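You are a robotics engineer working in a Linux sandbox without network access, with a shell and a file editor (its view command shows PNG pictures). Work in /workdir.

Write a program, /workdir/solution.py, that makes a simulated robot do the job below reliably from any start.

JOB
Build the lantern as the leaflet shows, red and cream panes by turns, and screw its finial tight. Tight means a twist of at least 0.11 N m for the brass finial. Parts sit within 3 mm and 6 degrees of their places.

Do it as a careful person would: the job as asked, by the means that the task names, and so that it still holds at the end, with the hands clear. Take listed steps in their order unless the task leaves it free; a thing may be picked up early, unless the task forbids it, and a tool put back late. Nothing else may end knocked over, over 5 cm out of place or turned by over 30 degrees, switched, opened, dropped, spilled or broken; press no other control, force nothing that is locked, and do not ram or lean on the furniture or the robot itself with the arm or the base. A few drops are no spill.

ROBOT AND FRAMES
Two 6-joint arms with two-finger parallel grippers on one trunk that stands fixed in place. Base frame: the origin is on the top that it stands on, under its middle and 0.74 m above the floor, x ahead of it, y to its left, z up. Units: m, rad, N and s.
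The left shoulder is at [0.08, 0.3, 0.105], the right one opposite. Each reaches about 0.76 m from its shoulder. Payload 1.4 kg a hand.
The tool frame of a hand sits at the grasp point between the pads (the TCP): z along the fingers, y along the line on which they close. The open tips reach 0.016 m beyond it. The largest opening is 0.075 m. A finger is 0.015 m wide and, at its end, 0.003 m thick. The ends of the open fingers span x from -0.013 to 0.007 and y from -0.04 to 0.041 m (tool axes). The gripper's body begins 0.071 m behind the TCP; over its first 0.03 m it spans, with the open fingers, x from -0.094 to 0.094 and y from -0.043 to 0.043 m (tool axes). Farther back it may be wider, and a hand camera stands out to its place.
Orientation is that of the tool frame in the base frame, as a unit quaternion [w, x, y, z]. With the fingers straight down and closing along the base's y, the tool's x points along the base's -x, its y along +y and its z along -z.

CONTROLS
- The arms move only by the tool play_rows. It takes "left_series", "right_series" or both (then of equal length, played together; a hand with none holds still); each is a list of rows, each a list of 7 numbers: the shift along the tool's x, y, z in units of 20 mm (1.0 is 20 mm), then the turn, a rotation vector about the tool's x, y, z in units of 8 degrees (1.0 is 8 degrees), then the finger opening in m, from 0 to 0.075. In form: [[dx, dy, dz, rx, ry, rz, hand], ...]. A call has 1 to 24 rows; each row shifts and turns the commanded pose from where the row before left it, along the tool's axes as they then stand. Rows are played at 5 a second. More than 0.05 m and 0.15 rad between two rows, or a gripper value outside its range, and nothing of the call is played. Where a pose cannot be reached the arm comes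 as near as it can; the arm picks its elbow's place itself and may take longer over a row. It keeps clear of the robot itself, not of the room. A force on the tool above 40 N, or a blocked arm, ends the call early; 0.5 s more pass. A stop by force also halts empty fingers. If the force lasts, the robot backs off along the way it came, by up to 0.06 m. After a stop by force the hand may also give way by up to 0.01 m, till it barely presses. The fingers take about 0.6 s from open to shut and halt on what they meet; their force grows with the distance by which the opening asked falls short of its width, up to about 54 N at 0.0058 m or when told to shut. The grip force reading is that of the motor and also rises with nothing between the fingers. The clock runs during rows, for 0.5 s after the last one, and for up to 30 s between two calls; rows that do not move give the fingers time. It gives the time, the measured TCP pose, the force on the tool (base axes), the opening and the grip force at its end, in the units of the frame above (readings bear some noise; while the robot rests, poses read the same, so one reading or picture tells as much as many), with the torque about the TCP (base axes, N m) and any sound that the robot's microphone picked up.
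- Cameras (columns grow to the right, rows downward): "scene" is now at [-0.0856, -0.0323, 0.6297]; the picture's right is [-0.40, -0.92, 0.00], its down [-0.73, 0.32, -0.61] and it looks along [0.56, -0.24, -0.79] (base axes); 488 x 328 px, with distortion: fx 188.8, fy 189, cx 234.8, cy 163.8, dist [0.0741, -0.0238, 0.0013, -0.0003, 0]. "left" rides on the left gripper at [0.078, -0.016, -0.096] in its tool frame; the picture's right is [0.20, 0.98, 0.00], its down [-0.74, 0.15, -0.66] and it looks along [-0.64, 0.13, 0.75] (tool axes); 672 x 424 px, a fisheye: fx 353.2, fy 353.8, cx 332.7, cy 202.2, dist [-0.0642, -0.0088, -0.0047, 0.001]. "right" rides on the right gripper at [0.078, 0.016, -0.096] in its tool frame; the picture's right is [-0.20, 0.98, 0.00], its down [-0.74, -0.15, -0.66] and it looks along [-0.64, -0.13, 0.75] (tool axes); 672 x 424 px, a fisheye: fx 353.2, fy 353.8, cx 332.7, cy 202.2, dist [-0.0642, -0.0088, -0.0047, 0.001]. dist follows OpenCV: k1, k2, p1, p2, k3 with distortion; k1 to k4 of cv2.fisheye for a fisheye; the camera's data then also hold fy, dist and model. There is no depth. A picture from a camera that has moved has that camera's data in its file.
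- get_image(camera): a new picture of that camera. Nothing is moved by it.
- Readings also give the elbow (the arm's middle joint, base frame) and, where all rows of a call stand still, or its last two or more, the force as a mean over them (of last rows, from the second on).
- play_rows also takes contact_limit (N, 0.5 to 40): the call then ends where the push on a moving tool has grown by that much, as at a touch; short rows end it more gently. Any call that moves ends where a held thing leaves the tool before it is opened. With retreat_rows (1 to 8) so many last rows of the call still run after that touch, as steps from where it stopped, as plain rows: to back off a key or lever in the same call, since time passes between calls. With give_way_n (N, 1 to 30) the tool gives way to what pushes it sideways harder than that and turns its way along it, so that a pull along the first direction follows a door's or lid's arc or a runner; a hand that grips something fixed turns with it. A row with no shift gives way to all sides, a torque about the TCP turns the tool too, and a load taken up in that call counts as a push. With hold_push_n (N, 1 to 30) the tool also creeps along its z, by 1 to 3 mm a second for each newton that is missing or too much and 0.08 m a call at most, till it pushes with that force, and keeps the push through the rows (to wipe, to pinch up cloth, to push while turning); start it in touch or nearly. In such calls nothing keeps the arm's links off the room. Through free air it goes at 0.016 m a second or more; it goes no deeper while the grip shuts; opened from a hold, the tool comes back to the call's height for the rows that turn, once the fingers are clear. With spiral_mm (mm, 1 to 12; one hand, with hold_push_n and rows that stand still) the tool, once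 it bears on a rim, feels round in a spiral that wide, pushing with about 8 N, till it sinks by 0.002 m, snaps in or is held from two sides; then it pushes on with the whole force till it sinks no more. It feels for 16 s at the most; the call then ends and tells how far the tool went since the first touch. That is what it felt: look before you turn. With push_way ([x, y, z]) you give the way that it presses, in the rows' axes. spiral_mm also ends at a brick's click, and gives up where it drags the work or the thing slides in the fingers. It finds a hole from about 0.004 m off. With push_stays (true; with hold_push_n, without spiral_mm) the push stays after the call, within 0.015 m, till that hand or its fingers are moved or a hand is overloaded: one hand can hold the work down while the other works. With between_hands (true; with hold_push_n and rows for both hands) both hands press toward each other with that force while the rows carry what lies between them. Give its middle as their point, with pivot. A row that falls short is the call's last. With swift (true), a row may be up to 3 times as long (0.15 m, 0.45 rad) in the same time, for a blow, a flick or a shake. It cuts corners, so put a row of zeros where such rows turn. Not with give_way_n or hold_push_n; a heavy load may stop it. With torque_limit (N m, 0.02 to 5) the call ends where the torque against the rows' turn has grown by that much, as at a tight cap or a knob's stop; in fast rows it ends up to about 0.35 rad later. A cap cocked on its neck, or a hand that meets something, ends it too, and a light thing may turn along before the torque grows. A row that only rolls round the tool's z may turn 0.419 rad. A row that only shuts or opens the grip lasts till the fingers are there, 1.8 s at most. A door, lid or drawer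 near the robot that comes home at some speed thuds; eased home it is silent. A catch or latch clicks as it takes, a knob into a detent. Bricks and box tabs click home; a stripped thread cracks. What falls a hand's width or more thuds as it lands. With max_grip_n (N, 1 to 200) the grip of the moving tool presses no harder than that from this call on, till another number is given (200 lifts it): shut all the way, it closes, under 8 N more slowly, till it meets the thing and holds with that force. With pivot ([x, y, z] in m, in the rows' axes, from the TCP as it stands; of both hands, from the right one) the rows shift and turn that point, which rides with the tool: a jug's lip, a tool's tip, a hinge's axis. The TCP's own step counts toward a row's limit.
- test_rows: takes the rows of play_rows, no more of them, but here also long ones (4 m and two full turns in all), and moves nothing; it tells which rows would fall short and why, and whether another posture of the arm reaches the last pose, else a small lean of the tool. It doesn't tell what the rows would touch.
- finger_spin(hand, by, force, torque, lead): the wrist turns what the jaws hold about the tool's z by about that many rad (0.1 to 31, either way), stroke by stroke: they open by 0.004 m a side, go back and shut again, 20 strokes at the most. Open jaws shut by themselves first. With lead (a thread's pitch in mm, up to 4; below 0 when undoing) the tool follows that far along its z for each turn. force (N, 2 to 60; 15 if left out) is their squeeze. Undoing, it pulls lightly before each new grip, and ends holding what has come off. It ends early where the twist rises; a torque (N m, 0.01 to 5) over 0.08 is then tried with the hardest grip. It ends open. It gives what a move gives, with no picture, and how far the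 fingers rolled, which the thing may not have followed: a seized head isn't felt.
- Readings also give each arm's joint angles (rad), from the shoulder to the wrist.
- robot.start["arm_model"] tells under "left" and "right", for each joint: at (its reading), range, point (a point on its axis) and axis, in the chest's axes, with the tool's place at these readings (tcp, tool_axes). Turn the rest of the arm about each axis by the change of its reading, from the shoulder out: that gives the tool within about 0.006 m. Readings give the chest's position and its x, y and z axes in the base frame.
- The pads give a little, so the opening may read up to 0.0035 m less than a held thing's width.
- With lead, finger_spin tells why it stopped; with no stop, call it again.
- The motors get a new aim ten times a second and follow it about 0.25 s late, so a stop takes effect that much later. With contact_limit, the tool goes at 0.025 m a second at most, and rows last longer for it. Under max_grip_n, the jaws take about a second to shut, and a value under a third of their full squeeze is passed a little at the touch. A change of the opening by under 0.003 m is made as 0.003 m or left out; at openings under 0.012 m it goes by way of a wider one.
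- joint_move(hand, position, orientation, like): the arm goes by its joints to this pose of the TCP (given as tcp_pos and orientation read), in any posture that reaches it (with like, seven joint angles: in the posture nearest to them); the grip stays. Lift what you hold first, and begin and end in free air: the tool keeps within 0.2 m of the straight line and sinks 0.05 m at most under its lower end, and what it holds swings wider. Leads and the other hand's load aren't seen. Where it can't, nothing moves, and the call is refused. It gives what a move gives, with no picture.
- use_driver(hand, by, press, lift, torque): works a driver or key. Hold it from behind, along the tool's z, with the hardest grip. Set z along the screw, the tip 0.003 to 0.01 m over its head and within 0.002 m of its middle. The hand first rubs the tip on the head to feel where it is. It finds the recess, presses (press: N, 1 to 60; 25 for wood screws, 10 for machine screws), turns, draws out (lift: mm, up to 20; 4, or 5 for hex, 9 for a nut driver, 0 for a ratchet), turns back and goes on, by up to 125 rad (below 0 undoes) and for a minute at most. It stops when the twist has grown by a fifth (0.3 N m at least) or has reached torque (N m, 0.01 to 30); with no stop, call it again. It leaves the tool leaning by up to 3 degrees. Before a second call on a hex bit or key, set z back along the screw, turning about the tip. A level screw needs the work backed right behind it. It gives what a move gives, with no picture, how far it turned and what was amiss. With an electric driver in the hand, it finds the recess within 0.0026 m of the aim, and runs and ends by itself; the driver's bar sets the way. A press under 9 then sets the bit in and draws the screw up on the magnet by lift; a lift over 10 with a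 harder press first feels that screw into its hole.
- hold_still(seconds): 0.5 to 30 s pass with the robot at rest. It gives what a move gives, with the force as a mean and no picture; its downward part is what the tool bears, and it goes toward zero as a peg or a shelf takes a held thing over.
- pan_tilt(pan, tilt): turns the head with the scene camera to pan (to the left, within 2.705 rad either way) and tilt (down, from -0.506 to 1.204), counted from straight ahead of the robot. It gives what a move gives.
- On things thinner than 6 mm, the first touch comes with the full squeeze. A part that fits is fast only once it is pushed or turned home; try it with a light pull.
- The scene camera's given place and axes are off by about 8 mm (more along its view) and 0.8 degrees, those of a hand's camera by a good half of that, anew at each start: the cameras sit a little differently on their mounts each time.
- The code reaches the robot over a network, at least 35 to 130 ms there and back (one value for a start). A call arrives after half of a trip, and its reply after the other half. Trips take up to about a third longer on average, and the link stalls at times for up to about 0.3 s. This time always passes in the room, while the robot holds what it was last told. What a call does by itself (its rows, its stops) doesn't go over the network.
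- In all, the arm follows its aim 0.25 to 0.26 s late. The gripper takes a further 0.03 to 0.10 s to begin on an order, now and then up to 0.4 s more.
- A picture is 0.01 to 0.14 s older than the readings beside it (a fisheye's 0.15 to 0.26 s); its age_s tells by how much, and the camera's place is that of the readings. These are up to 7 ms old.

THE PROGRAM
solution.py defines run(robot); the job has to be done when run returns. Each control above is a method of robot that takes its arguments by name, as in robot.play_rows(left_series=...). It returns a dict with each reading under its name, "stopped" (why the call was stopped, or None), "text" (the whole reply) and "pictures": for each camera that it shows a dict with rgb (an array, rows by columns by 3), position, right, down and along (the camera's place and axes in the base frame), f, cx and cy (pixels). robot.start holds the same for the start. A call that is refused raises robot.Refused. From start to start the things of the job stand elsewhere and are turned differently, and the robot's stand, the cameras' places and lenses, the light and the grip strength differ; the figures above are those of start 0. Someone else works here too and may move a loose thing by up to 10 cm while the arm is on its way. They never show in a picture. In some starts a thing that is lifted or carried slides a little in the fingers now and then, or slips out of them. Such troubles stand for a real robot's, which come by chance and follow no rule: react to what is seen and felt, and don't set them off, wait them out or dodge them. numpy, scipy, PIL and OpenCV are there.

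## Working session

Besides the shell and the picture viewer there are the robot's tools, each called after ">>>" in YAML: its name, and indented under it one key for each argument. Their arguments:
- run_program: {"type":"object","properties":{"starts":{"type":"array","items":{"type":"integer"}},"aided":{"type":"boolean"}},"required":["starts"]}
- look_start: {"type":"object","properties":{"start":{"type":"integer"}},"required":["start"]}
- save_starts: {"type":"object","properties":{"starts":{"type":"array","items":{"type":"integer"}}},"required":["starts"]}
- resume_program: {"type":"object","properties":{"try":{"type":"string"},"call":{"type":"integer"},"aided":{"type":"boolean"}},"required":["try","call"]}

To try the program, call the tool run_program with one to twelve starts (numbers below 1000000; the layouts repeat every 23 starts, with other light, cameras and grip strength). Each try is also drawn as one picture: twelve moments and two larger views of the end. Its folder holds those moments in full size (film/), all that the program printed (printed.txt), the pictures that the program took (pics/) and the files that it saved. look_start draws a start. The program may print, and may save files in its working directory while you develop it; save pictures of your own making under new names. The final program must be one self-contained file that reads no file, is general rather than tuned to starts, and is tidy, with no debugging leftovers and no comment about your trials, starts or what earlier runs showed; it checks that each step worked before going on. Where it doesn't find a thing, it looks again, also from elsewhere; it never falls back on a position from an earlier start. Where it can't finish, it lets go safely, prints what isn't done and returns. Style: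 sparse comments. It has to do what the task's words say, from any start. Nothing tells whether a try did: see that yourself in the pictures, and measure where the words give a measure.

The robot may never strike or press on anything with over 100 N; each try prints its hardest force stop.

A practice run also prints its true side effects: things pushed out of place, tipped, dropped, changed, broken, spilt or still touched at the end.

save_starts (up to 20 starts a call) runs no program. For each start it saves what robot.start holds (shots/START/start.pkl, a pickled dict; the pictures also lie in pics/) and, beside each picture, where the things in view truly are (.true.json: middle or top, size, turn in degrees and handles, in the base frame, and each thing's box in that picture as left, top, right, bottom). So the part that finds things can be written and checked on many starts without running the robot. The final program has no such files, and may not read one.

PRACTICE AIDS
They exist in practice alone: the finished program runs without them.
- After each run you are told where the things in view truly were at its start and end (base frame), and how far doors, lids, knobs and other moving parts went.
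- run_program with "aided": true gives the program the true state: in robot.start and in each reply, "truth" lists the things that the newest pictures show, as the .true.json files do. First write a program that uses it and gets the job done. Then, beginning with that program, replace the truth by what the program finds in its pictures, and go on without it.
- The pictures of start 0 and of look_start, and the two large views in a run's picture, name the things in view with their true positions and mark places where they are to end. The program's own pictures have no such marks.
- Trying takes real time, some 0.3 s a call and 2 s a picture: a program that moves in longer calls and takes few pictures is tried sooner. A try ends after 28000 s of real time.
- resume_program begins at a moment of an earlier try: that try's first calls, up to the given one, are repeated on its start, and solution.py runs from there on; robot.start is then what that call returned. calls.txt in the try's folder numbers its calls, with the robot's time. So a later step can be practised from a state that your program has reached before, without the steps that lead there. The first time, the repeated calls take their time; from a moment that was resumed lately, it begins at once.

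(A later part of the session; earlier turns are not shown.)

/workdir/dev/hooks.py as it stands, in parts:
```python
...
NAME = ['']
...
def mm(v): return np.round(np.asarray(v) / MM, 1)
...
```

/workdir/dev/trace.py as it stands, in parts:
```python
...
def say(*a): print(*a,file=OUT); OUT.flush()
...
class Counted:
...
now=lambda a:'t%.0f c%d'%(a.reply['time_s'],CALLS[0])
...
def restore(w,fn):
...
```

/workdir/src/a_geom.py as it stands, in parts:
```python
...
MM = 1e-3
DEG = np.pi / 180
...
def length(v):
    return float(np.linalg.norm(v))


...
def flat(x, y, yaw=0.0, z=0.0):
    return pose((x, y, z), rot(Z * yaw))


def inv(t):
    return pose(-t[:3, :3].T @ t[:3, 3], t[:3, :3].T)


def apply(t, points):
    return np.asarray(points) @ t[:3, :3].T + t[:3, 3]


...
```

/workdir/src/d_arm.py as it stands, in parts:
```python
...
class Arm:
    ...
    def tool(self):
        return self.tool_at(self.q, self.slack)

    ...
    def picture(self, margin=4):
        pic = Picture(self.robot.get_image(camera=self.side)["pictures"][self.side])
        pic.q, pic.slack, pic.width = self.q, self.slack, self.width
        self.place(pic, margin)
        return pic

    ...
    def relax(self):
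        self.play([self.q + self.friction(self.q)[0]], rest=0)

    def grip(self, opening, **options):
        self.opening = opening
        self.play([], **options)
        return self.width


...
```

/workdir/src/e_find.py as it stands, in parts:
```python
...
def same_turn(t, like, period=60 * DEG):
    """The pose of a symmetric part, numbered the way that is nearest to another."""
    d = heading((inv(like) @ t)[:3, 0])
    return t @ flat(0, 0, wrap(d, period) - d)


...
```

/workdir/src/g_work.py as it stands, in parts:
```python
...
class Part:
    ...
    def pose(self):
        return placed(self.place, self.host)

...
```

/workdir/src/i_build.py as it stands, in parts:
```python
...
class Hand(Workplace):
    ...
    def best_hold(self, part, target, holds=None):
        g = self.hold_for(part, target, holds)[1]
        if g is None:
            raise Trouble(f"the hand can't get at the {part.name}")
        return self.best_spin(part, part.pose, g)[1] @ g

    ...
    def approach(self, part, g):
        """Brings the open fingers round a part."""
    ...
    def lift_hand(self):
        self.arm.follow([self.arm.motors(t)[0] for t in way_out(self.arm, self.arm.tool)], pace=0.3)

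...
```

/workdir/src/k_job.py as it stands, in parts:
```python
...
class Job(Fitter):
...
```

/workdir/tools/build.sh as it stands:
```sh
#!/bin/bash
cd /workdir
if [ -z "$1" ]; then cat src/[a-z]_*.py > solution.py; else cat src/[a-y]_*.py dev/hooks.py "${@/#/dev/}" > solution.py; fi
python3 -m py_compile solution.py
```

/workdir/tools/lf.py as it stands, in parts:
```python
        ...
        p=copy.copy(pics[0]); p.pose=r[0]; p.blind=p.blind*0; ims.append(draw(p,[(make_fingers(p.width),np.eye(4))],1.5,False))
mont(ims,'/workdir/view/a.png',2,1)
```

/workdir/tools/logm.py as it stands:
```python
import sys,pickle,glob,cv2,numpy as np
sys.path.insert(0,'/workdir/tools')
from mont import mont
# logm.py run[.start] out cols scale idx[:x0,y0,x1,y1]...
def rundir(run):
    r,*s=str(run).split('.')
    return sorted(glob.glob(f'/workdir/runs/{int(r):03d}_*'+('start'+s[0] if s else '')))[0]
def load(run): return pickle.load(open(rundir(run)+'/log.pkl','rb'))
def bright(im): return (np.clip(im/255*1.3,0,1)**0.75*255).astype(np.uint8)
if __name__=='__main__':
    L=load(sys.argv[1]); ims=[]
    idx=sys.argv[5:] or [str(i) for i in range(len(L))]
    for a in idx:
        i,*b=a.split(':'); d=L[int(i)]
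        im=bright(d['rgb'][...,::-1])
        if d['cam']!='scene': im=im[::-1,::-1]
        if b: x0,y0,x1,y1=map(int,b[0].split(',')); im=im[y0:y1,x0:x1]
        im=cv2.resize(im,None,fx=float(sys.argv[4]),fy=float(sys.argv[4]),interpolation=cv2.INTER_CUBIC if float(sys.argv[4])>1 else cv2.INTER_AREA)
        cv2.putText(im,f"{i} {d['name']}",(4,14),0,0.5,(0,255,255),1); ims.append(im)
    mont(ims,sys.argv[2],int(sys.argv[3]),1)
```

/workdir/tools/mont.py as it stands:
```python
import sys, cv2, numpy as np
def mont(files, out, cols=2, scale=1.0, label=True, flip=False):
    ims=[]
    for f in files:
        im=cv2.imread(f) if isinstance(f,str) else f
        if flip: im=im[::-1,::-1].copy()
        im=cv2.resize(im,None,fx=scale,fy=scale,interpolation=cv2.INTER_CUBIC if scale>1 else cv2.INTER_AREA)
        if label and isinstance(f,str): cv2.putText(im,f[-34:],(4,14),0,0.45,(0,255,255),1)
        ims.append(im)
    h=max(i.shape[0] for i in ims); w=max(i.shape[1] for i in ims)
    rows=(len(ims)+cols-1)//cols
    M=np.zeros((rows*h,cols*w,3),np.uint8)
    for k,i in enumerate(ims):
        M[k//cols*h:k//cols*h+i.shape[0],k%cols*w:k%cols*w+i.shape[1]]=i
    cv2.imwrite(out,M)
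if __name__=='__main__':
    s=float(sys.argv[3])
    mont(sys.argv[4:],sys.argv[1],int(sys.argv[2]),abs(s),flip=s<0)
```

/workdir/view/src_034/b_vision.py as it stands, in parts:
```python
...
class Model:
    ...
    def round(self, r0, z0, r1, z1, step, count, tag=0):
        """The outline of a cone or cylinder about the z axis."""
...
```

```bash
cd /workdir && cat tools/panes.py; python3 tools/panes.py 036.8 | tail -70; sed -n 190,250p runs/036_start8/trace.txt
```

```text
import sys; sys.path.insert(0,'/workdir/tools')
from core import *
for run in sys.argv[1:]:
    L=load(run); B=None; series={}
    for i,d in enumerate(L):
        T=d.get('truth') or []
        b=[t for t in T if t['name']=='lantern base']
        if b: B=flat(*b[0]['centre'][:2],b[0]['yaw']*DEG)
        for t in T:
            if t['name'].endswith('silk pane') and B is not None:
                e=[apply(inv(B@slot_place(k)),t['centre'])-Z*.065 for k in range(6)]; k=int(np.argmin([length(x) for x in e]))
                if length(e[k])<.009: series.setdefault(k,[]).append('%d:%+d'%(i,round(e[k][0]/MM))+("'"*t['tilt']))
    print(run)
    for k,s in series.items(): print(' ',k,' '.join([s[0]]+[b for a,b in zip(s,s[1:]) if a.split(':')[1]!=b.split(':')[1]]),'...',s[-1])
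036.8
  5 69:+1 74:+0 96:-3'' 102:+0 108:-3'''' 138:-4'''' ... 139:-4''''
  3 74:+2'' 97:+0 109:-2'' 119:-3''' 132:-4''' 133:-4'''' ... 140:-4''''
  1 79:-1' 84:+0 98:-2'' 104:+0 110:-2'' 111:-2''' 131:-3''' 135:-3'''' ... 140:-3''''
  4 84:+3'' 99:+1' 100:+0 105:+1 111:+2'' 136:-2' 137:+0 ... 140:+0
  0 89:+2'' 100:+4''' 106:+1 ... 140:+1
  2 94:+0 113:-2'' 138:+0 ... 140:+0
  lantern 93 [-0.8  0.4 -0.2  0.1  0.1 -0.1] 0.66/296 true-est [ 8.7 -6.6  0. ]
  held 93 [ 0.5 -0.5  0.  -0.1 -0.   0. ] 0.00/3 kept true-est [ 8.1 -5.2  1.2] tilt 1/0.4
  lower [ 1.3 -0.9 16. ] -> [-0.6  0.2  5.7] True F 1.6 t893 c699
  lower [-1.   0.4 -0.1] -> [-0.2  0.2 -1. ] False F 3.2 t899 c704
  lantern 94 [ 1.   0.4 -0.4  0.1 -0.  -0.1] 0.68/349 true-est [ 7.8 -7.3  0.4]
  DONE  true-est [ 6.3 -5.7  0.5] tilt 0/0.1
* straighten_panes t912 c712
! slants 90 [-4.5 -4.5 -4.5 -4.5 -4.5 -4.5] true [0, -2, 0, -2, 2, 0]
  lantern 95 [-0.9 -0.8 -0.3 -0.1  0.   0.2] 0.60/410 true-est [ 8.4 -6.2  0.7]
  lantern 96 [-0.8  0.3  0.6 -0.   0.2 -0.2] 0.59/347 true-est [ 9.2 -6.2  0.1]
  lantern 97 [ 0.7  0.6 -0.1  0.1 -0.2  0.2] 0.61/385 true-est [ 8.7 -7.   0.3]
  lantern 98 [-0.2 -1.2  0.4 -0.   0.  -0. ] 0.62/336 true-est [ 8.5 -5.8 -0.1]
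  lantern 99 [-0.1 -0.1 -0.9 -0.1 -0.1 -0.1] 0.61/391 true-est [ 8.6 -5.7  0.8]
  lantern 100 [ 0.8 -0.1  0.2  0.1  0.1 -0.2] 0.62/342 true-est [ 7.8 -5.8  0.6]
! slants 96 [-4.5 -4.5 -4.5 -4.5 -4.5 -4.5] true [-2, 0, -2, 0, 3, 0]
  lantern 101 [-0.7  0.2  0.  -0.1 -0.1  0.3] 0.56/404 true-est [ 8.6 -5.8  0.6]
  lantern 102 [-0.4  0.6  0.6 -0.   0.2 -0.1] 0.67/347 true-est [ 9.1 -6.2 -0. ]
  lantern 103 [ 0.   0.1 -0.3  0.1 -0.   0. ] 0.63/381 true-est [ 9.1 -6.3  0.3]
  lantern 104 [ 0.9  0.8  0.2  0.  -0.1  0.4] 0.69/339 true-est [ 8.6 -7.3  0.1]
  lantern 105 [ 0.4 -0.8 -0.4 -0.  -0.1 -0.3] 0.59/395 true-est [ 8.  -6.7  0.5]
  lantern 106 [ 0.3 -1.   0.1 -0.  -0.  -0.2] 0.68/344 true-est [ 7.4 -5.9  0.4]
! slants 102 [-4.5 -4.5 -4.5 -4.5 -4.5 -4.5] true [0, 0, 0, -1, 1, 0]
  lantern 107 [-1.   0.6 -0.   0.   0.1  0.2] 0.64/400 true-est [ 8.5 -6.1  0.4]
  lantern 108 [-0.5  0.6  0.3 -0.   0.2 -0.2] 0.65/345 true-est [ 9.1 -6.5  0.1]
  lantern 109 [ 0.  -0.3 -0.5 -0.  -0.1  0.2] 0.56/378 true-est [ 9.  -6.3  0.5]
  lantern 110 [0.4 0.5 0.5 0.1 0.  0.1] 0.65/338 true-est [ 8.8 -6.9 -0. ]
  lantern 111 [ 0.9 -1.4 -0.2 -0.1 -0.2 -0.2] 0.67/389 true-est [ 7.6 -5.8  0.1]
  lantern 112 [-1.   0.4 -0.9  0.1  0.3  0. ] 0.70/343 true-est [ 8.6 -5.9  1. ]
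  lantern 113 [-0.1  1.2  0.2  0.2 -0.1  0.1] 0.60/345 true-est [ 9.  -7.   0.8]
TAKE roof [402.1  43.7] tilt 20 h 0.056 t1350 c948
  see 114 [ 0.1  0.3  0.4  0.1 -0.  -0. ] 0.88/213 true-est [11.8 -6.9 -0.4] tilt 0/0.1
  see 115 [ 0.  -0.4  0.7  0.1 -0.1 -0. ] 0.81/193 true-est [11.8 -6.5 -1.1] tilt 0/0.2
  held 116 [-0.5  0.1 -0.5 -0.  -0.   0.1] 0.79/183 used true-est [12.2 -6.5 -0.1] tilt 0/0.0
  taken  0.0288 51.1
 PUT t1362 c957
  held 117 [ 0.2  0.8 -0.3  0.2 -0.1 -0.2] 0.77/184 kept true-est [ 9.3 -5.5  0.1] tilt 1/0.4
  held 118 [ 0.2  0.9 -0.3  0.2 -0.1 -0.2] 0.72/183 kept true-est [ 9.2 -5.7 -0.8] tilt 0/0.3
  lower [ 0.2  0.4 16.6] -> [-0.1 -2.2  4.8] True F -3.0 t1377 c971
  lower [-0.1 -1.1  1.5] -> [-0.6 -1.3  0.7] False F 1.7 t1384 c977
  lantern 119 [ 1.3  0.1  0.5 -0.  -0.3 -0.1] 0.83/211 true-est [ 7.9 -7.5  0.3]
  DONE  true-est [ 8.4 -7.1  0.3] tilt 0/0.2
* steady_roof t1390 c982
* fetch t1395 c1003
TAKE finial [ 214.  -486.5] tilt 58 h 0.017 t1395 c1003
  see 126 [ 0.2  1.1 -4.6  0.1 -0.5  0. ] 0.82/62 true-est [ 7.2 -5.2  0.7] tilt 90/89.1
  see 127 [ 0.   0.1  0.3 -0.  -0.2  0. ] 0.72/78 true-est [ 6.9 -5.3  0.6] tilt 90/88.9
  held 128 [-1.   0.1  0.2 -0.   1.9  0. ] 0.65/48 used true-est [ 6.4 -6.1 -0.6] tilt 90/89.7
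  taken  0.0235 28.2
 PUT t1437 c1013
  roof 129 [ 0.9 -0.6  1.1  0.6 -0.3 -0.7] 0.60/163
  held 129 [ 0.  -0.   0.2  0.  -0.9  0. ] 0.75/48 kept true-est [ 6.8 -6.6  0. ] tilt 1/0.7
  roof 130 [ 1.9 -1.4  1.7  0.3 -0.7 -0.5] 0.57/177
  held 130 [-0.7 -0.  -0.   0.   0.1 -0. ] 0.67/48 kept true-est [ 6.7 -6.4 -0.4] tilt 1/0.9
  lower [0.1 1.6 7.1] -> [-0.4 -2.7 -0.6] True F 0.5 t1455 c1030
  roof 131 [ 2.8 -1.3  1.6  0.4 -0.1  0.4] 0.72/87
  DONE  true-est [ 8.4 -7.  -0.3] tilt 1/0.6
* screw_finial t1461 c1035
  roof 132 [ 2.5 -0.5  1.5  0.9 -0.2  0.9] 0.77/183
  gap 6.4 0.76/62 [([0.327, -0.216, 0.239], -140.0, 1), ([0.327, -0.215, 0.188], -40.0, 1)] t1468 c1038
  roof 133 [-2.1 -1.2  1.3  0.5 -0.5 -0. ] 0.74/183
  gap 5.2 0.69/62 [([0.322, -0.217, 0.238], -140.0, 1), ([0.322, -0.217, 0.188], -41.0, 1)] t1535 c1068
```

```bash
cd /workdir && cat tools/brief.py tools/core.py tools/st.py; python3 tools/brief.py 036
```

```text
import sys,re,glob
# one line per step: taps, notable events
for d in sys.argv[1:]:
  for f in sorted(glob.glob('/workdir/runs/%s*/trace.txt'%d)):
    print('==',f.split('/')[-2]); out=[]; cur=None
    for l in open(f):
        l=l.rstrip()
        if l.startswith('TAKE'):
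            cur=[l.split()[1][:4],0,0,l.split()[-1]]; out.append(cur)
        elif cur and l.startswith('  lower') and ' False' in l and not cur[2]: cur[1]+=1
        elif cur and l.startswith('  lower') and ' True' in l: cur[2]=1
        elif cur and 'steer failed' in l: cur.append('S')
        elif l.startswith('   [') and 'torque grew' not in l or l.startswith('!'): out.append([l[:170]])
        elif l.startswith('base ['): out.append(['\n'+l])
    print(' '.join(('%s%d%s'%(o[0],o[1],''.join(o[4:])) if len(o)>1 else '\n'+o[0]+'\n') for o in out).replace('\n\n','\n'))
import sys,glob,pickle
sys.path.insert(0,'/workdir/tools')
for _f in sorted(glob.glob('/workdir/src/[a-y]_*.py')): exec(compile(open(_f).read(),_f,'exec'))
from logm import load,bright,rundir
from mont import mont
np.set_printoptions(precision=4,suppress=True,linewidth=190)
def draw(pic,items,scale=2,crop=True,text='',pad=12):
    im=cv2.resize(bright(pic.rgb[...,::-1]),None,fx=scale,fy=scale,interpolation=cv2.INTER_CUBIC); allu=[]
    cs,_=cv2.findContours(cv2.resize(pic.blind,None,fx=scale,fy=scale,interpolation=cv2.INTER_NEAREST),cv2.RETR_LIST,cv2.CHAIN_APPROX_NONE); cv2.drawContours(im,cs,-1,(255,100,0),1)
    for it in items:
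        if isinstance(it,Fit): u=pic.project(apply(it.pose,it.marks[:,:3])); h=it.hits
        else:
            mk=outline(pic,it[0],it[1]); u=pic.project(apply(it[1],mk[:,:3])); h=np.full(len(u),2)
        allu.append(u)
        for q,k in zip(u,h):
            x,y=np.rint((q+0.5)*scale-0.5).astype(int); cv2.circle(im,(int(x),int(y)),1 if scale>1.5 else 0,[(255,0,255),(0,255,0),(255,255,0)][int(k)],-1)
    if crop and len(allu) and len(np.vstack(allu)):
        u=np.vstack(allu); a=np.maximum((u.min(0)-pad)*scale,0).astype(int); b=((u.max(0)+pad)*scale).astype(int); im=im[a[1]:b[1],a[0]:b[0]]
    im=np.ascontiguousarray(im[::-1,::-1] if pic.fisheye else im)
    cv2.putText(im,text,(3,12),0,0.42,(0,255,255),1); return im
def tr(d,name): return [t for t in d['truth'] if t['name']==name]
class _R: pass
def offline_arm(side='right'):
    r=_R(); r.start={side+'_joint angles':[0,.4,0,1.3,1.3,1.5,0],side+'_contact_force':[0]*3,side+'_torque':[0]*3,side+'_gripper_width':.075}
    return Arm(r,side)
def picof(a,d,margin=5,own=False):
    if own: a.errors=d['errors']; a.origin=d.get('origin',np.eye(4))
    pic=Picture(d); pic.q,pic.slack,pic.width=d['q'],d.get('slack',0),d['g']; pic.d=d; a.place(pic,margin); return pic
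from core import *
def state(fn):
    d=pickle.load(open(fn,'rb')); w=Job.__new__(Job); w.berths={'post':[],'pane':[]}; w.__dict__.update(d.get('extra',{})); w.arm=offline_arm(); w.robot=None
    w.arm.errors,w.arm.slack,w.arm.opening,w.fixed,w.in_hand=d['errors'],d['slack'],d['opening'],d['fixed'],d['in_hand']
    w.arm.doubt=0.0; w.other=offline_arm('left'); w.other.q=w.other.motors(reaching('left',.24,40,.225,0,19))[0]
    if 'arms' in d:
        for a,v in zip((w.other,w.arm),d['arms']): a.__dict__.update(v)
    else: w.fixed=w.fixed[:-1]
    w.parts=[Part(n,globals()[m],t) for n,m,t,h in d['parts']]
    for p,(n,m,t,h) in zip(w.parts,d['parts']): p.host=None if h is None else w.parts[h]
    one=lambda n:[p for p in w.parts if p.name==n]
    w.base,w.roof,w.candle,w.finial=(one(n)[0] for n in('base','roof','candle','finial')); w.posts,w.panes=one('post'),one('pane')
    w.held=None if d['held'] is None else w.parts[d['held']]; return w
def why(room,q):
    t,p,_=chain(room.arm.side,room.arm.links(q)); hand=moved_balls(room.balls,room.stand@t); p=apply(room.stand,p)
    b=np.vstack([hand,strung(p[1],p[2],8,.034)[2:],strung(p[2],p[3],8,.036),strung(p[3],p[4],3,.04)])
    d=np.maximum.reduceat(room.planes[:,:3]@b[:,:3].T-room.planes[:,3:],room.firsts)-b[:,3]; i,j=np.unravel_index(d.argmin(),d.shape)
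    return 'solid %d ball %d/%d %s at %s d %.4f own %.4f'%(i,j,len(hand),room.balls[j] if j<len(hand) else '',b[j],d.min(),min(beside(hand,p[1],p[2]),beside(hand,p[0]*[1,1,0],p[0]+.02*Z))-.046)
== 036_start8
cand0 base0 post0 post0 post0 post0 post0 post0 pane5S pane1 pane1 pane1 pane0 pane0 
! slants 90 [-4.5 -4.5 -4.5 -4.5 -4.5 -4.5] true [0, -2, 0, -2, 2, 0]
 
! slants 96 [-4.5 -4.5 -4.5 -4.5 -4.5 -4.5] true [-2, 0, -2, 0, 3, 0]
 
! slants 102 [-4.5 -4.5 -4.5 -4.5 -4.5 -4.5] true [0, 0, 0, -1, 1, 0]
 roof0 fini0 
base [0.324, -0.215] 79.0 | po1 [0 1 0] 0 | po0 [0 1 0] 0 | pa4 [0 1 0] 0 | pa3 [-4 -1  0] 4 | po2 [ 1 -1  0] 0 | pa0 [1 2 0] 0 | po3 [0 0 0] 0 | pa1 [-3 -1  0] 4 | po4 [0 0 0] 0 | pa2 [ 0 -2  0] 0 | roof [ -0.   1. 187.] yaw -0 tilt 0
```

```bash
cd /workdir && cat dev/p13.py dev/p14.py; ls runs | tail -14; for r in runs/03[1235]*; do echo == $r; wc -l $r/trace.txt; done; cut -c1-260 runs/035*/trace.txt | head -70
```

```text
def probe(robot):
    robot=Counted(robot); w=Fitter(robot); NAME[0]='resume'
    restore(w,'/workdir/runs/022_start0/state_c660.pkl')
    try:
        for step in (w.steady_roof,w.set_finial,w.screw_finial,w.release_roof):
            NAME[0]=step.__name__; save(w,'state_c%d.pkl'%CALLS[0]); step()
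        say(offs(robot))
    except Exception as e:
        print('TROUBLE',NAME[0],repr(e)); say(traceback.format_exc()); scene(robot); w.arm.picture()
    print(now(w.arm))
def probe(robot):
    robot=Counted(robot); w=Fitter(robot); NAME[0]='rel'; a=w.arm
    restore(w,'/workdir/runs/034_start2/state_c309.pkl'); a.opening=0.0
    B=level(w.base.pose); k=min(range(6),key=lambda k:length(((B@slot_place(k))[:3,3]-a.tool[:3,3])[:2])); S=B@slot_place(k)
    def T(tag):
        pic=a.picture(); b=[t for t in a.truth if t['name']=='lantern base'][0]; Bt=same_turn(flat(*b['centre'][:2],b['yaw']*DEG),B)
        p=[t for t in a.truth if t['name']=='red silk pane' and abs(t['centre'][2]-.084)<.008]
        say(tag,'tcp',mm(apply(inv(S),a.tool[:3,3])),'y',(S[:3,:3].T@a.tool[:3,1]).round(3),[(mm(apply(inv(Bt@slot_place(k)),t['centre'])),t['tilt']) for t in p],a.width,a.force,now(a))
    try:
        a.play([],rest=2) if 0 else None
        T('down'); a.aim=None; a.relax(); T('relaxed')
        a.grip(.009,rest=6); T('9'); a.play([],rest=10); T('9 later')
        a.grip(.013,rest=4); T('13'); a.grip(.017,rest=4); T('17'); a.grip(.022,rest=4); T('22'); a.play([],rest=10); T('22 later')
        for n in range(3):
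            a.grip(0,max_grip_n=10,rest=8); T('shut'); a.grip(.022,rest=4); T('22 at once'); a.play([],rest=10); T('later')
        for t in way_out(a,a.tool): a.follow([a.motors(t)[0]],pace=.3); T('up')
    except Exception as e:
        print('TROUBLE',NAME[0],repr(e)); say(traceback.format_exc())
    print(now(w.arm))
028_start0
029_start0
030_start0
031_start0
032_start0
033_start0
034_start11
034_start2
034_start3
034_start5
034_start7
034_start8
035_start2
036_start8
== runs/031_start0
66 runs/031_start0/trace.txt
== runs/032_start0
23 runs/032_start0/trace.txt
== runs/033_start0
40 runs/033_start0/trace.txt
== runs/035_start2
20 runs/035_start2/trace.txt
down tcp [  0.1   3.1 121. ] y [ 1.    -0.002 -0.   ] [(array([ 0. , -0.1, 65. ]), 0)] 0.0041 [-1.3 -0.1  0.9] t448 c310
relaxed tcp [  0.3   3.  121.3] y [ 1.    -0.002  0.002] [(array([ 0. , -0.1, 65. ]), 0)] 0.0041 [ 0.4 -0.4 -0.5] t450 c313
9 tcp [ -0.1   3.4 120.7] y [ 1.    -0.001 -0.   ] [(array([-0.7, -0.8, 65. ]), 0)] 0.0081 [0.6 0.2 0.2] t452 c315
9 later tcp [ -0.1   3.4 120.7] y [ 1.    -0.001 -0.   ] [(array([-0.7, -0.8, 65. ]), 0)] 0.0081 [0.7 1.3 0.5] t455 c317
13 tcp [  0.    3.1 121.3] y [ 1.    -0.002  0.001] [(array([-0.7, -0.8, 65. ]), 0)] 0.0129 [-0.9  0.2 -1. ] t456 c319
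17 tcp [  0.4   3.2 121.3] y [ 1.    -0.001  0.002] [(array([-0.7, -0.8, 65. ]), 0)] 0.017 [-0.4  0.6 -0.1] t458 c321
22 tcp [  0.    3.1 121.3] y [ 1.    -0.002  0.001] [(array([-0.7, -0.8, 65. ]), 0)] 0.0222 [-0.7  0.2 -0.5] t460 c323
22 later tcp [  0.    3.1 121.3] y [ 1.    -0.002  0.001] [(array([-0.7, -0.8, 65. ]), 0)] 0.0222 [-1.1  0.1 -0.8] t462 c325
shut tcp [  0.3   3.  121.6] y [ 1.    -0.002  0.002] [(array([ 0. , -0.1, 65. ]), 0)] 0.0044 [-1.  -1.   0.1] t465 c327
22 at once tcp [  0.3   3.  121.6] y [ 1.    -0.002  0.002] [(array([-3.6, -0.6, 65. ]), 4)] 0.0215 [-1.1 -1.2 -0.2] t467 c329
later tcp [  0.3   3.  121.6] y [ 1.    -0.002  0.002] [(array([-3.6, -0.6, 65. ]), 4)] 0.0215 [-0.5  0.5 -0.7] t470 c331
shut tcp [  0.3   3.  121.6] y [ 1.    -0.002  0.002] [(array([ 0. , -0.1, 65. ]), 0)] 0.0048 [-0.4 -0.2  0.9] t473 c333
22 at once tcp [  0.3   3.  121.6] y [ 1.    -0.002  0.002] [(array([ 1.4, -0.2, 65. ]), 1)] 0.0218 [-0.5 -0.2  0.1] t475 c335
later tcp [  0.3   3.  121.6] y [ 1.    -0.002  0.002] [(array([ 1.4, -0.2, 65. ]), 1)] 0.0218 [-0.8 -0.6  0. ] t477 c337
shut tcp [  0.7   2.8 122.1] y [ 1.    -0.002  0.004] [(array([ 0. , -0.1, 65. ]), 0)] 0.0048 [-0.5 -0.4  0.5] t480 c339
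22 at once tcp [  0.7   2.8 122.1] y [ 1.    -0.002  0.004] [(array([-0.7, -0.8, 65. ]), 1)] 0.0218 [-0.5  0.3  0.2] t482 c341
later tcp [  0.7   2.8 122.1] y [ 1.    -0.002  0.004] [(array([-0.7, -0.8, 65. ]), 1)] 0.0218 [-0.5  1.2 -0.6] t485 c343
up tcp [  1.6   2.6 135.3] y [ 1.    -0.002  0.009] [(array([-0.7, -0.8, 65. ]), 1)] 0.0218 [-2.6 -1.4 -2. ] t486 c345
up tcp [  1.1   3.  146.2] y [ 1.    -0.002  0.006] [(array([-0.7, -0.8, 65. ]), 1)] 0.0218 [-2.7 -1.  -1.7] t488 c347
up tcp [  0.4   3.2 159.5] y [ 0.999 -0.     0.036] [(array([-0.7, -0.8, 65. ]), 1)] 0.0218 [-0.9  1.  -1.4] t490 c349
```

```bash
cd /workdir && for r in 034.8 034.3 034.2 034.5 034.7 034.11 033.0 032.0 031.0; do python3 tools/panes.py $r 2>/dev/null; done
```

```text
034.8
034.3
  5 68:-1' 73:+0 112:-3'''' 117:-4'''' 118:-3'''' ... 119:-3''''
  3 73:+4''' 78:+4'''' 113:+3'''' 115:+4'''' 116:+3'''' 117:+4'''' 118:+5''''''' 119:+4''''''' ... 119:+4'''''''
  1 78:-4'''' 116:-5'''' 117:-3''''' 118:-5''''''' 119:-4''''''' ... 119:-4'''''''
  4 83:-1' 88:+0 113:-3'''' 118:-4'''' ... 119:-4''''
  0 88:-1 112:-3'''' 117:-4'''' 118:-4''''' 119:-4'''' ... 119:-4''''
  2 93:+0 112:-4'''' 113:-5'''' 115:-4'''' 117:-5'''' 118:-5''''''' ... 118:-5'''''''
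034.2
  5 68:+4'''' ... 90:+4''''
  3 73:+4'''' ... 90:+4''''
  1 78:+3'' 88:+3''' ... 90:+3'''
  4 83:+4'''' ... 90:+4''''
  0 88:-4'''' ... 90:-4''''
034.5
  5 68:+0 72:-1 116:+0 ... 119:+0
  3 73:+0 ... 120:+0
  1 78:-4'''' ... 120:-4''''
  4 83:+2' 88:+1 93:+0 ... 120:+0
  0 88:+1'' 99:-1 ... 120:-1
  2 94:+0 ... 120:+0
034.7
  0 68:-1' 73:+0 94:+1 ... 125:+1
  4 73:+3'''' 94:+4'''' ... 125:+4''''
  2 78:+1 82:+0 83:+1 93:+0 94:+3'''' 95:-1 ... 125:-1
  5 83:+3'''' 94:+4'''' ... 124:+4''''
  1 88:-4'''' ... 125:-4''''
  3 95:+1' 107:-1 ... 125:-1
034.11
  2 68:-1 ... 121:-1
  0 73:+0 95:-1 116:+0 121:+0'' 122:+0 ... 122:+0
  4 78:+1 119:+0 ... 122:+0
  1 83:-2' 88:-1' 92:+0 121:-1' 122:+0 ... 122:+0
  3 88:-1' 92:+1' 93:+0 95:+1 116:+0 121:+0' 122:-1 ... 122:-1
  5 96:-1 116:+0 120:+1 ... 122:+1
033.0
  4 0:+1 20:+0 ... 24:+0
  5 0:+0 ... 24:+0
  2 1:+0 19:-1 20:+0 ... 24:+0
  1 1:+0 24:-1 ... 24:-1
  0 2:+0 17:-1 ... 24:-1
  3 3:+0 ... 10:+0
032.0
  2 0:+0 ... 13:+0
  4 0:+0 ... 13:+0
  1 0:+0 6:+0' 8:+0 ... 13:+0
  0 0:-1 ... 13:-1
  5 0:+0 ... 13:+0
031.0
  2 0:+0 23:+2'' ... 32:+2''
  3 0:+0 ... 32:+0
  4 0:+0 17:+0' 18:+1' 20:+0'' 21:+0 ... 32:+0
  1 0:+0 11:+0''' 17:+0'''' 18:-1'''' 19:-1''''' 20:+0'''''' 21:+0''' 22:+0'''' 23:+0''''' 30:+0'''''' 31:+0''''''' 32:+0'''''' ... 32:+0''''''
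  0 0:-1 11:-1' 20:+0' 21:-1' 30:-1'' 31:+0'' 32:-1' ... 32:-1'
  5 0:+0 ... 32:+0
```

```bash
cd /workdir && cat tools/slant.py tools/fits.py; python3 - <<'E'
import sys; sys.path.insert(0,'/workdir/tools')
from core import *
L=load('036.8')
ims=[]
for i in (73,74,83,84,88,89):
    im=bright(np.asarray(L[i]['rgb'],np.float32)[...,::-1])[::-1,::-1].copy(); cv2.putText(im,str(i),(5,15),0,.5,(0,255,255),1); ims.append(im)
cv2.imwrite('/workdir/view/a.png',np.vstack([np.hstack(ims[k:k+2]) for k in (0,2,4)]))
E
```

```text
import sys; sys.path.insert(0,'/workdir/tools')
from st import *
RED=make_pane(REDDER)
def slant(w,pane,pics):
    angles=np.arange(-4.5,4.6,.5)*DEG
    sc=sum(sweep(p,pane.model,[pane.pose@pose(r=rot(Y*a)) for a in angles],2.0,w.solids(pane)) for p in pics)
    return angles[sc.argmax()]/DEG,sc.max(),sc[7:12].max()
for run in ['034_start5','034_start7','034_start3','034_start11']:
    fs=sorted(glob.glob('/workdir/runs/%s/state_c*.pkl'%run),key=lambda f:int(f.split('_c')[-1][:-4])); w=state(fs[14]); L=pickle.load(open('/workdir/runs/%s/log.pkl'%run,'rb'))
    for i,d in enumerate(L):
        if d['name']=='install' or (d['name']=='put pane' and L[i+1]['name']!='put pane'):
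            p=picof(offline_arm(),d,4,own=True); w.base.leave(d['fits'][-1]['pose']); out=[]
            b=[t for t in d['truth'] if t['name']=='lantern base'][0]; B=same_turn(flat(*b['centre'][:2],b['yaw']*DEG),w.base.pose)
            for pane in w.panes:
                T=B@pane.place; u=[apply(inv(T),t['centre']) for t in d['truth'] if t['name'].endswith('silk pane')]; u=[x for x in u if length(x-Z*.065)<.009]
                if d['name']!='install' and length((pane.pose[:3,3]-p.tool[:3,3])[:2])>.03: continue
                out.append('%s true %s est %.1f (%.2f/%.2f)'%('R' if pane.model.marks[0,9]>1 else 'C',round(u[0][0]/.065/DEG) if u else '?',*slant(w,pane,[p])))
            print(run[9:],i,' | '.join(out))
import sys; sys.path.insert(0,'/workdir/tools')
from core import *
# fits.py run out cols scale idx[:x0,y0,x1,y1]...   draws logged fits
L=load(sys.argv[1]); a=offline_arm(); ims=[]; sc=float(sys.argv[4])
for arg in sys.argv[5:]:
    i,*b=arg.split(':'); d=L[int(i)]
    if d['cam']=='scene': im=cv2.resize(bright(d['rgb'][...,::-1]),None,fx=sc,fy=sc,interpolation=cv2.INTER_CUBIC)
    else:
        p=picof(offline_arm(d["cam"]),d,4,own=True); fs=[]; last={}
        for f in d.get('fits',[]): last[(f['model'],)+tuple((f['guess'][:2,3]/.02).round())]=f
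        for f in last.values(): fs.append(Fit(f['pose'],0,0,f['match'],f['seen'],f['marks'].astype(float),f['hits']))
        im=draw(p,fs,sc,False)
    if b: x0,y0,x1,y1=(int(int(v)*sc) for v in b[0].split(',')); im=np.ascontiguousarray(im[y0:y1,x0:x1])
    cv2.putText(im,f"{i} {d['name']} "+' '.join('%s %.2f/%d'%(f['model'],f['match'],f['seen']) for f in d.get('fits',[])[-2:]),(3,13),0,.45,(0,255,255),1); ims.append(im)
mont(ims,sys.argv[2],int(sys.argv[3]),1)
```

View /workdir/view/a.png

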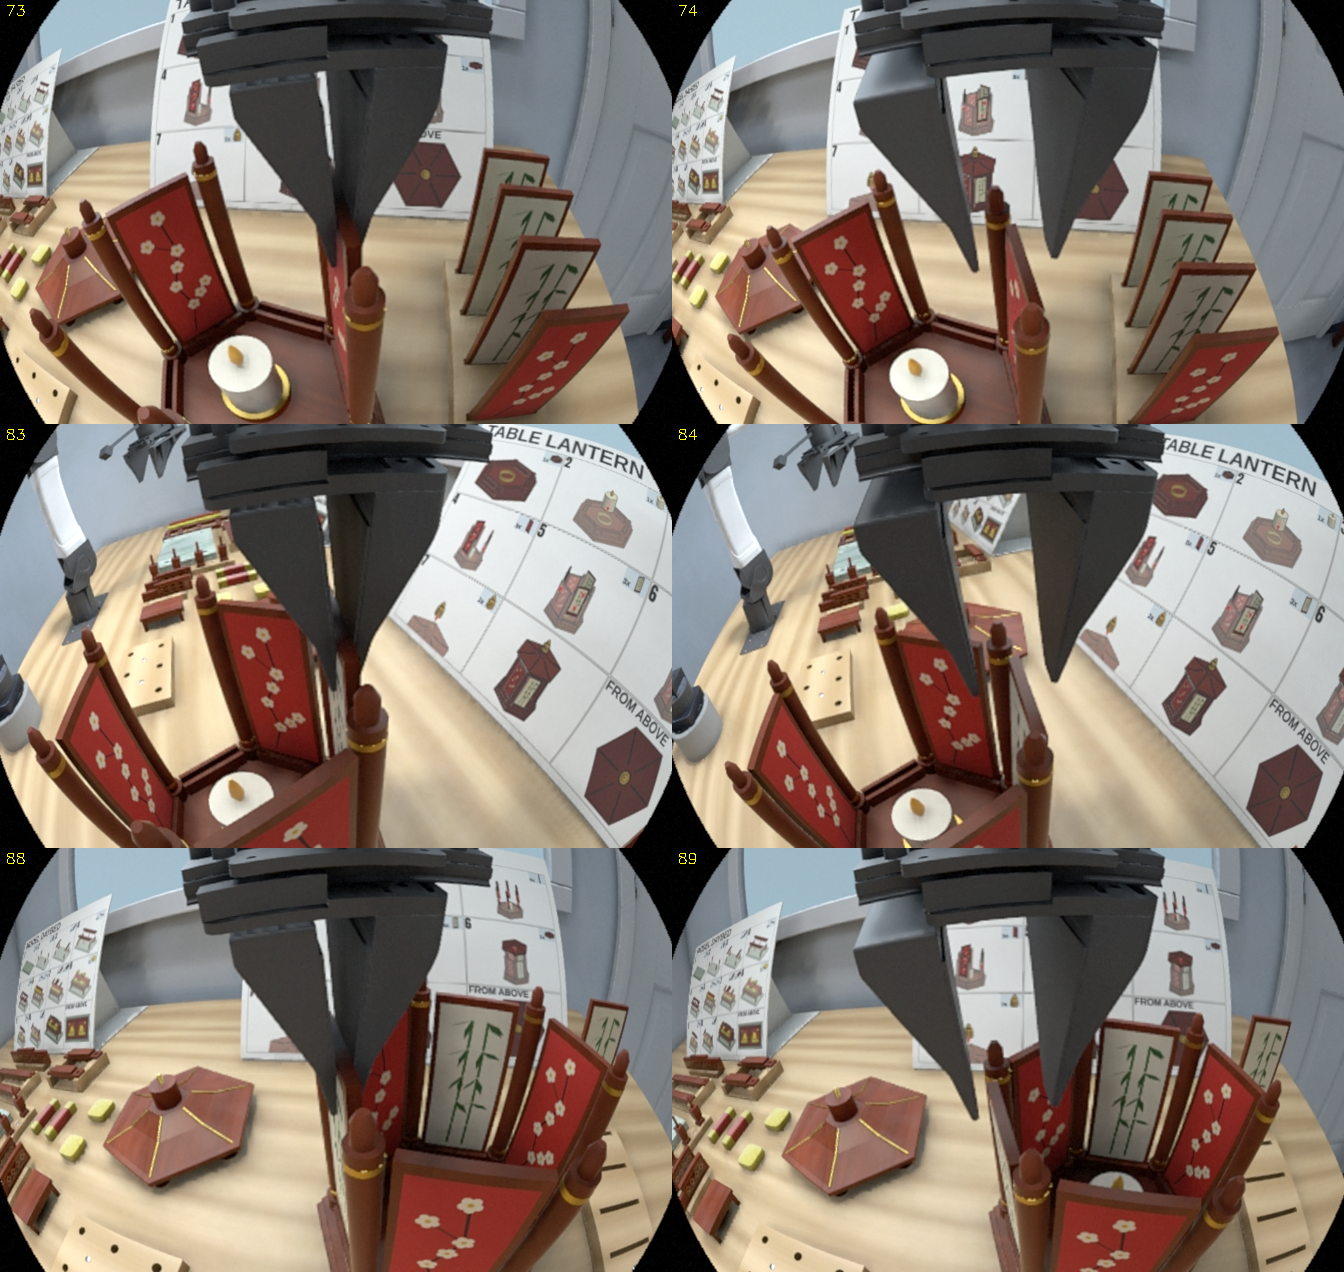

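```bash
cd /workdir && ls runs/036_start8/ | grep state_c7; cat > dev/p15.py <<'E'
def probe(robot):
    robot=Counted(robot); w=Job(robot); NAME[0]='rel'; a=w.arm
    restore(w,'/workdir/runs/036_start8/state_c712.pkl')
    def T(pane):
        pic=a.picture(); b=[t for t in a.truth if t['name']=='lantern base'][0]; Bt=same_turn(flat(*b['centre'][:2],b['yaw']*DEG),w.base.pose)
        u=[(apply(inv(Bt@pane.place),t['centre']),t['tilt']) for t in a.truth if t['name'].endswith('silk pane')]
        u=[(x,k) for x,k in u if length(x-Z*.065)<.009]
        return '%+.1f%s/%.1f'%(u[0][0][0]/MM,"'"*u[0][1],a.width/MM) if u else '?'
    try:
        for pane in w.panes[:4]:
            g=w.best_hold(pane,pane.pose); w.approach(pane,g); a.relax()
            say('pane',w.panes.index(pane),'tcp',mm(apply(inv(pane.pose),a.tool[:3,3])),'y',(pane.pose[:3,:3].T@a.tool[:3,1]).round(3),T(pane),now(a))
            for force,first in ((10,.009),(1,.009),(10,.0065),(1,.0065),(1,.022),(1,.0075)):
                for n in range(2):
                    a.grip(0,max_grip_n=force,rest=12); out=[T(pane),a.reply['right_grip_force']]
                    a.grip(first,rest=4); out.append(T(pane))
                    a.grip(.022,rest=4); out.append(T(pane))
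                    say('  ',force,first,*out,'tcp',mm(apply(inv(pane.pose),a.tool[:3,3])))
            w.lift_hand(); say('   up',T(pane))
    except Exception as e:
        print('TROUBLE',NAME[0],repr(e)); say(traceback.format_exc())
    print(now(w.arm))
E
tools/build.sh trace.py fin.py p15.py
```

```text
state_c712.pkl
state_c76.pkl
```

>>> resume_program:
  try: "036_start8"
  call: 712
  aided: true

```text
start 8: the program ran to its end; ended at 1322 s after 323 calls; force stops 0; side effects: none; picture: runs/037_start8/film.png
truly, at the start (base frame, m): lantern base middle [0.386, -0.192, 0.016], turned 71.0 degrees; electric candle middle [0.177, -0.303, 0.033], turned 80.0 degrees; lantern post middle [0.207, 0.069, 0.075], turned -90.0 degrees; red silk pane middle [0.227, -0.382, 0.069], turned -90.0 degrees; lantern post middle [0.207, 0.023, 0.075], turned -90.0 degrees; cream silk pane middle [0.362, -0.382, 0.069], turned -90.0 degrees; lantern post middle [0.207, -0.023, 0.075], turned -90.0 degrees; red silk pane middle [0.272, -0.382, 0.069], turned -90.0 degrees; lantern post middle [0.253, 0.069, 0.075], turned -90.0 degrees; cream silk pane middle [0.407, -0.382, 0.069], turned -90.0 degrees; lantern post middle [0.253, 0.023, 0.075], turned -90.0 degrees; red silk pane middle [0.317, -0.382, 0.069], turned -90.0 degrees; lantern post middle [0.253, -0.023, 0.075], turned -90.0 degrees; cream silk pane middle [0.452, -0.382, 0.069], turned -90.0 degrees; lantern roof middle [0.414, 0.037, 0.034], turned 11.0 degrees; brass finial middle [0.237, -0.494, 0.012], turned -103.0 degrees
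truly, at the end (base frame, m): lantern base middle [0.324, -0.215, 0.016], turned 79.0 degrees; electric candle middle [0.324, -0.215, 0.051], turned 85.0 degrees; lantern post middle [0.269, -0.168, 0.092], turned -131.0 degrees; red silk pane middle [0.364, -0.167, 0.084], turned -41.0 degrees; lantern post middle [0.337, -0.144, 0.092], turned -131.0 degrees; cream silk pane middle [0.385, -0.226, 0.084], turned 79.0 degrees; lantern post middle [0.392, -0.191, 0.092], turned -146.0 degrees; red silk pane middle [0.344, -0.274, 0.084], turned 19.0 degrees; lantern post middle [0.256, -0.238, 0.092], turned -131.0 degrees; cream silk pane middle [0.302, -0.154, 0.084], turned 19.0 degrees; lantern post middle [0.31, -0.285, 0.092], turned -161.0 degrees; red silk pane middle [0.262, -0.202, 0.084], turned 79.0 degrees; lantern post middle [0.378, -0.261, 0.092], turned -161.0 degrees; cream silk pane middle [0.282, -0.261, 0.084], turned -41.0 degrees; lantern roof middle [0.414, 0.037, 0.034], turned 11.0 degrees; model leg middle [0.223, 0.348, 0.033], turned -90.0 degrees
t1322 c1035
```

```bash
cd /workdir && cut -c1-200 runs/037_start8/trace.txt
```

```text
  lantern 0 [-0.5 -1.2 -0.  -0.2 -0.1  0.1] 0.60/396 true-est [ 7.9 -6.1  0.4]
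pane 0 tcp [  1.    4.3 122.5] y [ 1.     0.002 -0.   ] +0.1/32.1 t921 c719
   10 0.009 +0.9/4.6 11.7 +0.1/9.5 +0.1/22.4 tcp [  0.3   4.7 122.4]
   10 0.009 +0.1/4.6 12.6 +0.1/9.2 +0.9/22.2 tcp [  0.2   4.7 123. ]
   1 0.009 +0.1/4.6 16.3 -0.5'/9.0 -4.1''''/22.0 tcp [  0.2   4.7 123. ]
   1 0.009 +0.1/4.8 5.3 +1.5'/9.0 +3.7''''/22.0 tcp [  0.6   4.5 123.5]
   10 0.0065 +0.1/4.6 11.0 +0.1/7.5 +0.1/22.4 tcp [  0.6   4.5 123.5]
   10 0.0065 +0.1/4.6 12.4 +0.9/7.3 +3.7''''/22.2 tcp [  0.4   4.6 123.5]
   1 0.0065 +0.1/4.6 17.5 +0.1/7.0 +0.1/22.0 tcp [  0.3   4.  123.8]
   1 0.0065 +0.1/4.8 5.5 +0.1/6.8 -3.5''''/21.8 tcp [  0.3   4.  123.8]
   1 0.022 +0.1/4.8 5.1 -3.5''''/22.0 -3.5''''/22.0 tcp [  0.3   4.  123.8]
   1 0.022 +0.1/4.8 5.4 +0.1/22.0 +0.1/22.0 tcp [  0.3   4.  123.8]
   1 0.0075 +0.1/4.8 5.2 +0.1/7.7 +0.1/21.8 tcp [  0.2   4.  123.8]
   1 0.0075 +0.1/4.8 5.3 +0.1/7.7 +0.1/21.8 tcp [ -0.2   4.1 123.7]
   up +0.1/21.8
  lantern 39 [-0.9  0.7  0.2  0.1  0.2 -0.1] 0.66/344 true-est [ 9.  -6.4  0.2]
pane 1 tcp [ -0.6   3.1 123.7] y [1.    0.001 0.   ] -1.8''/31.7 t1025 c800
   10 0.009 +0.4/4.6 9.1 +0.4/9.5 +0.4/21.6 tcp [ -0.7   3.2 124. ]
   10 0.009 +0.4/4.6 13.7 +1.3/9.2 +0.4/22.2 tcp [ -0.7   3.2 124. ]
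   1 0.009 +0.4/4.8 5.3 +0.4/9.0 +0.4/22.0 tcp [ -0.6   3.1 123.7]
   1 0.009 +0.1/4.8 5.4 +1.3/9.2 +0.1/22.2 tcp [ -0.6   3.1 124. ]
   10 0.0065 +0.1/4.6 11.2 +0.1/7.5 +0.1/22.4 tcp [ -0.6   3.1 124. ]
   10 0.0065 +0.1/4.6 12.9 +1.3/7.3 +3.2''/22.2 tcp [ -0.6   3.1 124. ]
   1 0.0065 +0.1/4.6 16.6 +1.3/7.3 -0.9'/22.2 tcp [ -0.6   3.1 124. ]
   1 0.0065 +0.1/4.8 3.4 +0.1/5.7 +1.3/21.8 tcp [ -0.6   3.1 124. ]
   1 0.022 +0.1/4.8 5.5 +0.1/22.0 +0.1/22.0 tcp [ -0.6   3.1 124. ]
   1 0.022 +0.1/4.8 5.3 +0.1/22.0 +0.1/22.0 tcp [ -0.6   3.1 124. ]
   1 0.0075 +0.1/4.8 4.6 +0.1/7.7 +4.5''''/21.8 tcp [ -0.6   3.1 124. ]
   1 0.0075 +0.1/4.8 5.2 +0.4/7.7 +0.1/21.8 tcp [ -0.6   3.1 124. ]
   up +0.1/21.8
  lantern 78 [ 0.3 -0.2  0.1 -0.1 -0.1  0.2] 0.59/378 true-est [ 8.7 -6.4  0.1]
pane 2 tcp [  0.1   4.6 123.3] y [1.    0.002 0.007] -0.2/31.7 t1127 c881
   10 0.009 +0.0/4.6 12.5 -1.0'/9.2 -1.0'/22.2 tcp [ -1.    3.9 123.9]
   10 0.009 +0.0/4.6 12.9 +0.0/9.2 +0.0/22.2 tcp [ -1.    3.9 123.9]
   1 0.009 +0.0/4.6 17.0 -1.0'/9.0 +3.9''''/22.0 tcp [ -1.2   3.8 124.2]
   1 0.009 +0.0/4.8 5.0 +0.0/9.0 +3.9''''/22.0 tcp [ -0.8   4.  124.1]
   10 0.0065 +0.0/4.6 11.5 +0.0/7.5 +0.0'/22.4 tcp [ -0.8   4.  124.1]
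   10 0.0065 +0.0/4.6 12.6 +0.0'/7.3 -1.2'/22.2 tcp [ -0.9   3.5 124.6]
   1 0.0065 +0.0/4.6 16.8 +0.0/7.3 -1.0'/22.2 tcp [ -0.9   3.5 124.6]
   1 0.0065 +0.0/4.8 4.3 +0.0/6.6 -3.1''''/21.6 tcp [ -0.9   3.5 124.6]
   1 0.022 +0.0/4.8 5.1 -1.0'/22.0 -1.0'/22.0 tcp [ -1.    3.6 124.6]
   1 0.022 +1.0/4.8 5.2 -3.1''''/22.0 -3.1''''/22.0 tcp [ -0.5   3.7 124.6]
   1 0.0075 +1.0/4.8 5.1 +1.0'/7.7 -3.1''''/21.8 tcp [ -0.5   3.7 124.6]
   1 0.0075 +1.0/4.8 4.5 +0.0/7.7 +0.0/21.8 tcp [ -0.5   3.7 124.6]
   up +0.0/21.8
  lantern 117 [ 0.2 -0.5  0.1  0.   0.   0. ] 0.68/338 true-est [ 8.3 -6.   0. ]
pane 3 tcp [ -0.6   3.3 122.8] y [ 1.     0.004 -0.004] -2.6'''/31.7 t1228 c961
   10 0.009 +0.4/4.6 12.5 -0.6/9.2 -0.6/22.2 tcp [ -0.2   3.4 122.8]
   10 0.009 -0.6/4.6 12.8 -0.6/9.2 -0.6/22.2 tcp [ -0.6   3.3 123.3]
   1 0.009 -0.6/4.6 16.5 +0.4/9.0 -0.6/22.0 tcp [ -0.6   3.3 123.3]
   1 0.009 -0.6/4.8 5.2 +0.4/9.0 -0.6/22.0 tcp [ -0.2   3.4 123.2]
   10 0.0065 -0.6/4.6 12.3 +0.4/7.3 +3.5''''/22.2 tcp [ -0.6   3.3 123.8]
   10 0.0065 -0.6/4.6 12.6 -0.6/7.3 +3.5''''/22.2 tcp [ -0.6   3.3 123.8]
   1 0.0065 -0.6/4.6 15.8 -0.6/7.3 -0.6/22.2 tcp [ -0.6   3.3 123.8]
   1 0.0065 -0.6/4.8 5.0 -0.6/6.6 +3.5''''/21.6 tcp [ -0.6   3.3 123.8]
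   1 0.022 +0.4/4.8 5.3 +0.4/22.0 -0.6/22.0 tcp [ -0.6   3.3 124. ]
   1 0.022 -0.6/4.8 4.9 +0.4'/22.0 +0.4/22.0 tcp [ -0.6   3.3 124. ]
   1 0.0075 -0.6/4.8 5.6 -0.6/7.7 -1.6''/21.8 tcp [ -0.6   3.3 124. ]
   1 0.0075 -0.6/4.8 5.2 +0.4/7.7 +0.4/21.8 tcp [ -0.6   3.3 124. ]
   up +0.4/21.8
```

```bash
cd /workdir && python3 tools/panes.py 037.8 | cut -c1-600; python3 - <<'E'
import sys; sys.path.insert(0,'/workdir/tools')
from core import *
L=load('037.8')
print([t for t in L[9]['truth'] if 'pane' in t['name']][0])
ims=[]
for i in (8,9,10,11,12,13,14,15,16,17,18,19):
    im=bright(np.asarray(L[i]['rgb'],np.float32)[...,::-1])[::-1,::-1][120:380,250:440].copy(); im=cv2.resize(im,None,fx=1.6,fy=1.6,interpolation=cv2.INTER_CUBIC); cv2.putText(im,str(i),(5,15),0,.5,(0,255,255),1); ims.append(im)
cv2.imwrite('/workdir/view/a.png',np.vstack([np.hstack(ims[k:k+6]) for k in (0,6)]))
E
```

```text
037.8
  5 0:+0 2:+1 3:+0 7:+1 8:+0 9:-1' 10:-4'''' 11:+0 12:+2' 13:+4'''' 14:+0 18:+1 19:+4'''' 20:+0 25:-3'''' 26:+0 27:-3'''' 29:+0 ... 155:+0
  4 0:+3'' 35:+3''' 119:+0 120:+1 126:+0 127:+1 129:+0 130:+1 132:+0 133:-4'''' 134:+1 136:-4'''' 137:+1 142:-4'''' 143:+0 145:+1 147:+0' 148:+0 149:+1 151:+2'' 152:+1 153:+0 ... 155:+0
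  3 0:+2'' 41:+0 45:-1 46:+0 51:-1 52:+0 57:-1 58:-3'' 59:+0 60:-1 61:+1' 62:+0 64:-1 65:+0 73:-4'''' 74:+0 ... 155:+0
  0 0:+2'' ... 155:+2''
  1 0:+0 81:-1' 83:+0 87:-1' 88:+4'''' 89:+0 91:+4'''' 92:+0 94:+0' 95:+0 96:+0' 97:-1' 98:+0 100:-1' 101:+0 103:-3'''' 104:+0 105:-1' 107:+1 108:-3'''' 110:+1 111:+1' 112:-3'''' 113:+1 114:+0 119:+1 ... 155:+1
  2 0:+0 ... 155:+0
{'name': 'red silk pane', 'centre': [0.363, -0.167, 0.084], 'size': [0.052, 0.005, 0.132], 'yaw': -41.0, 'tilt': 1, 'foot_top_z': [0.018, 0.15]}
```

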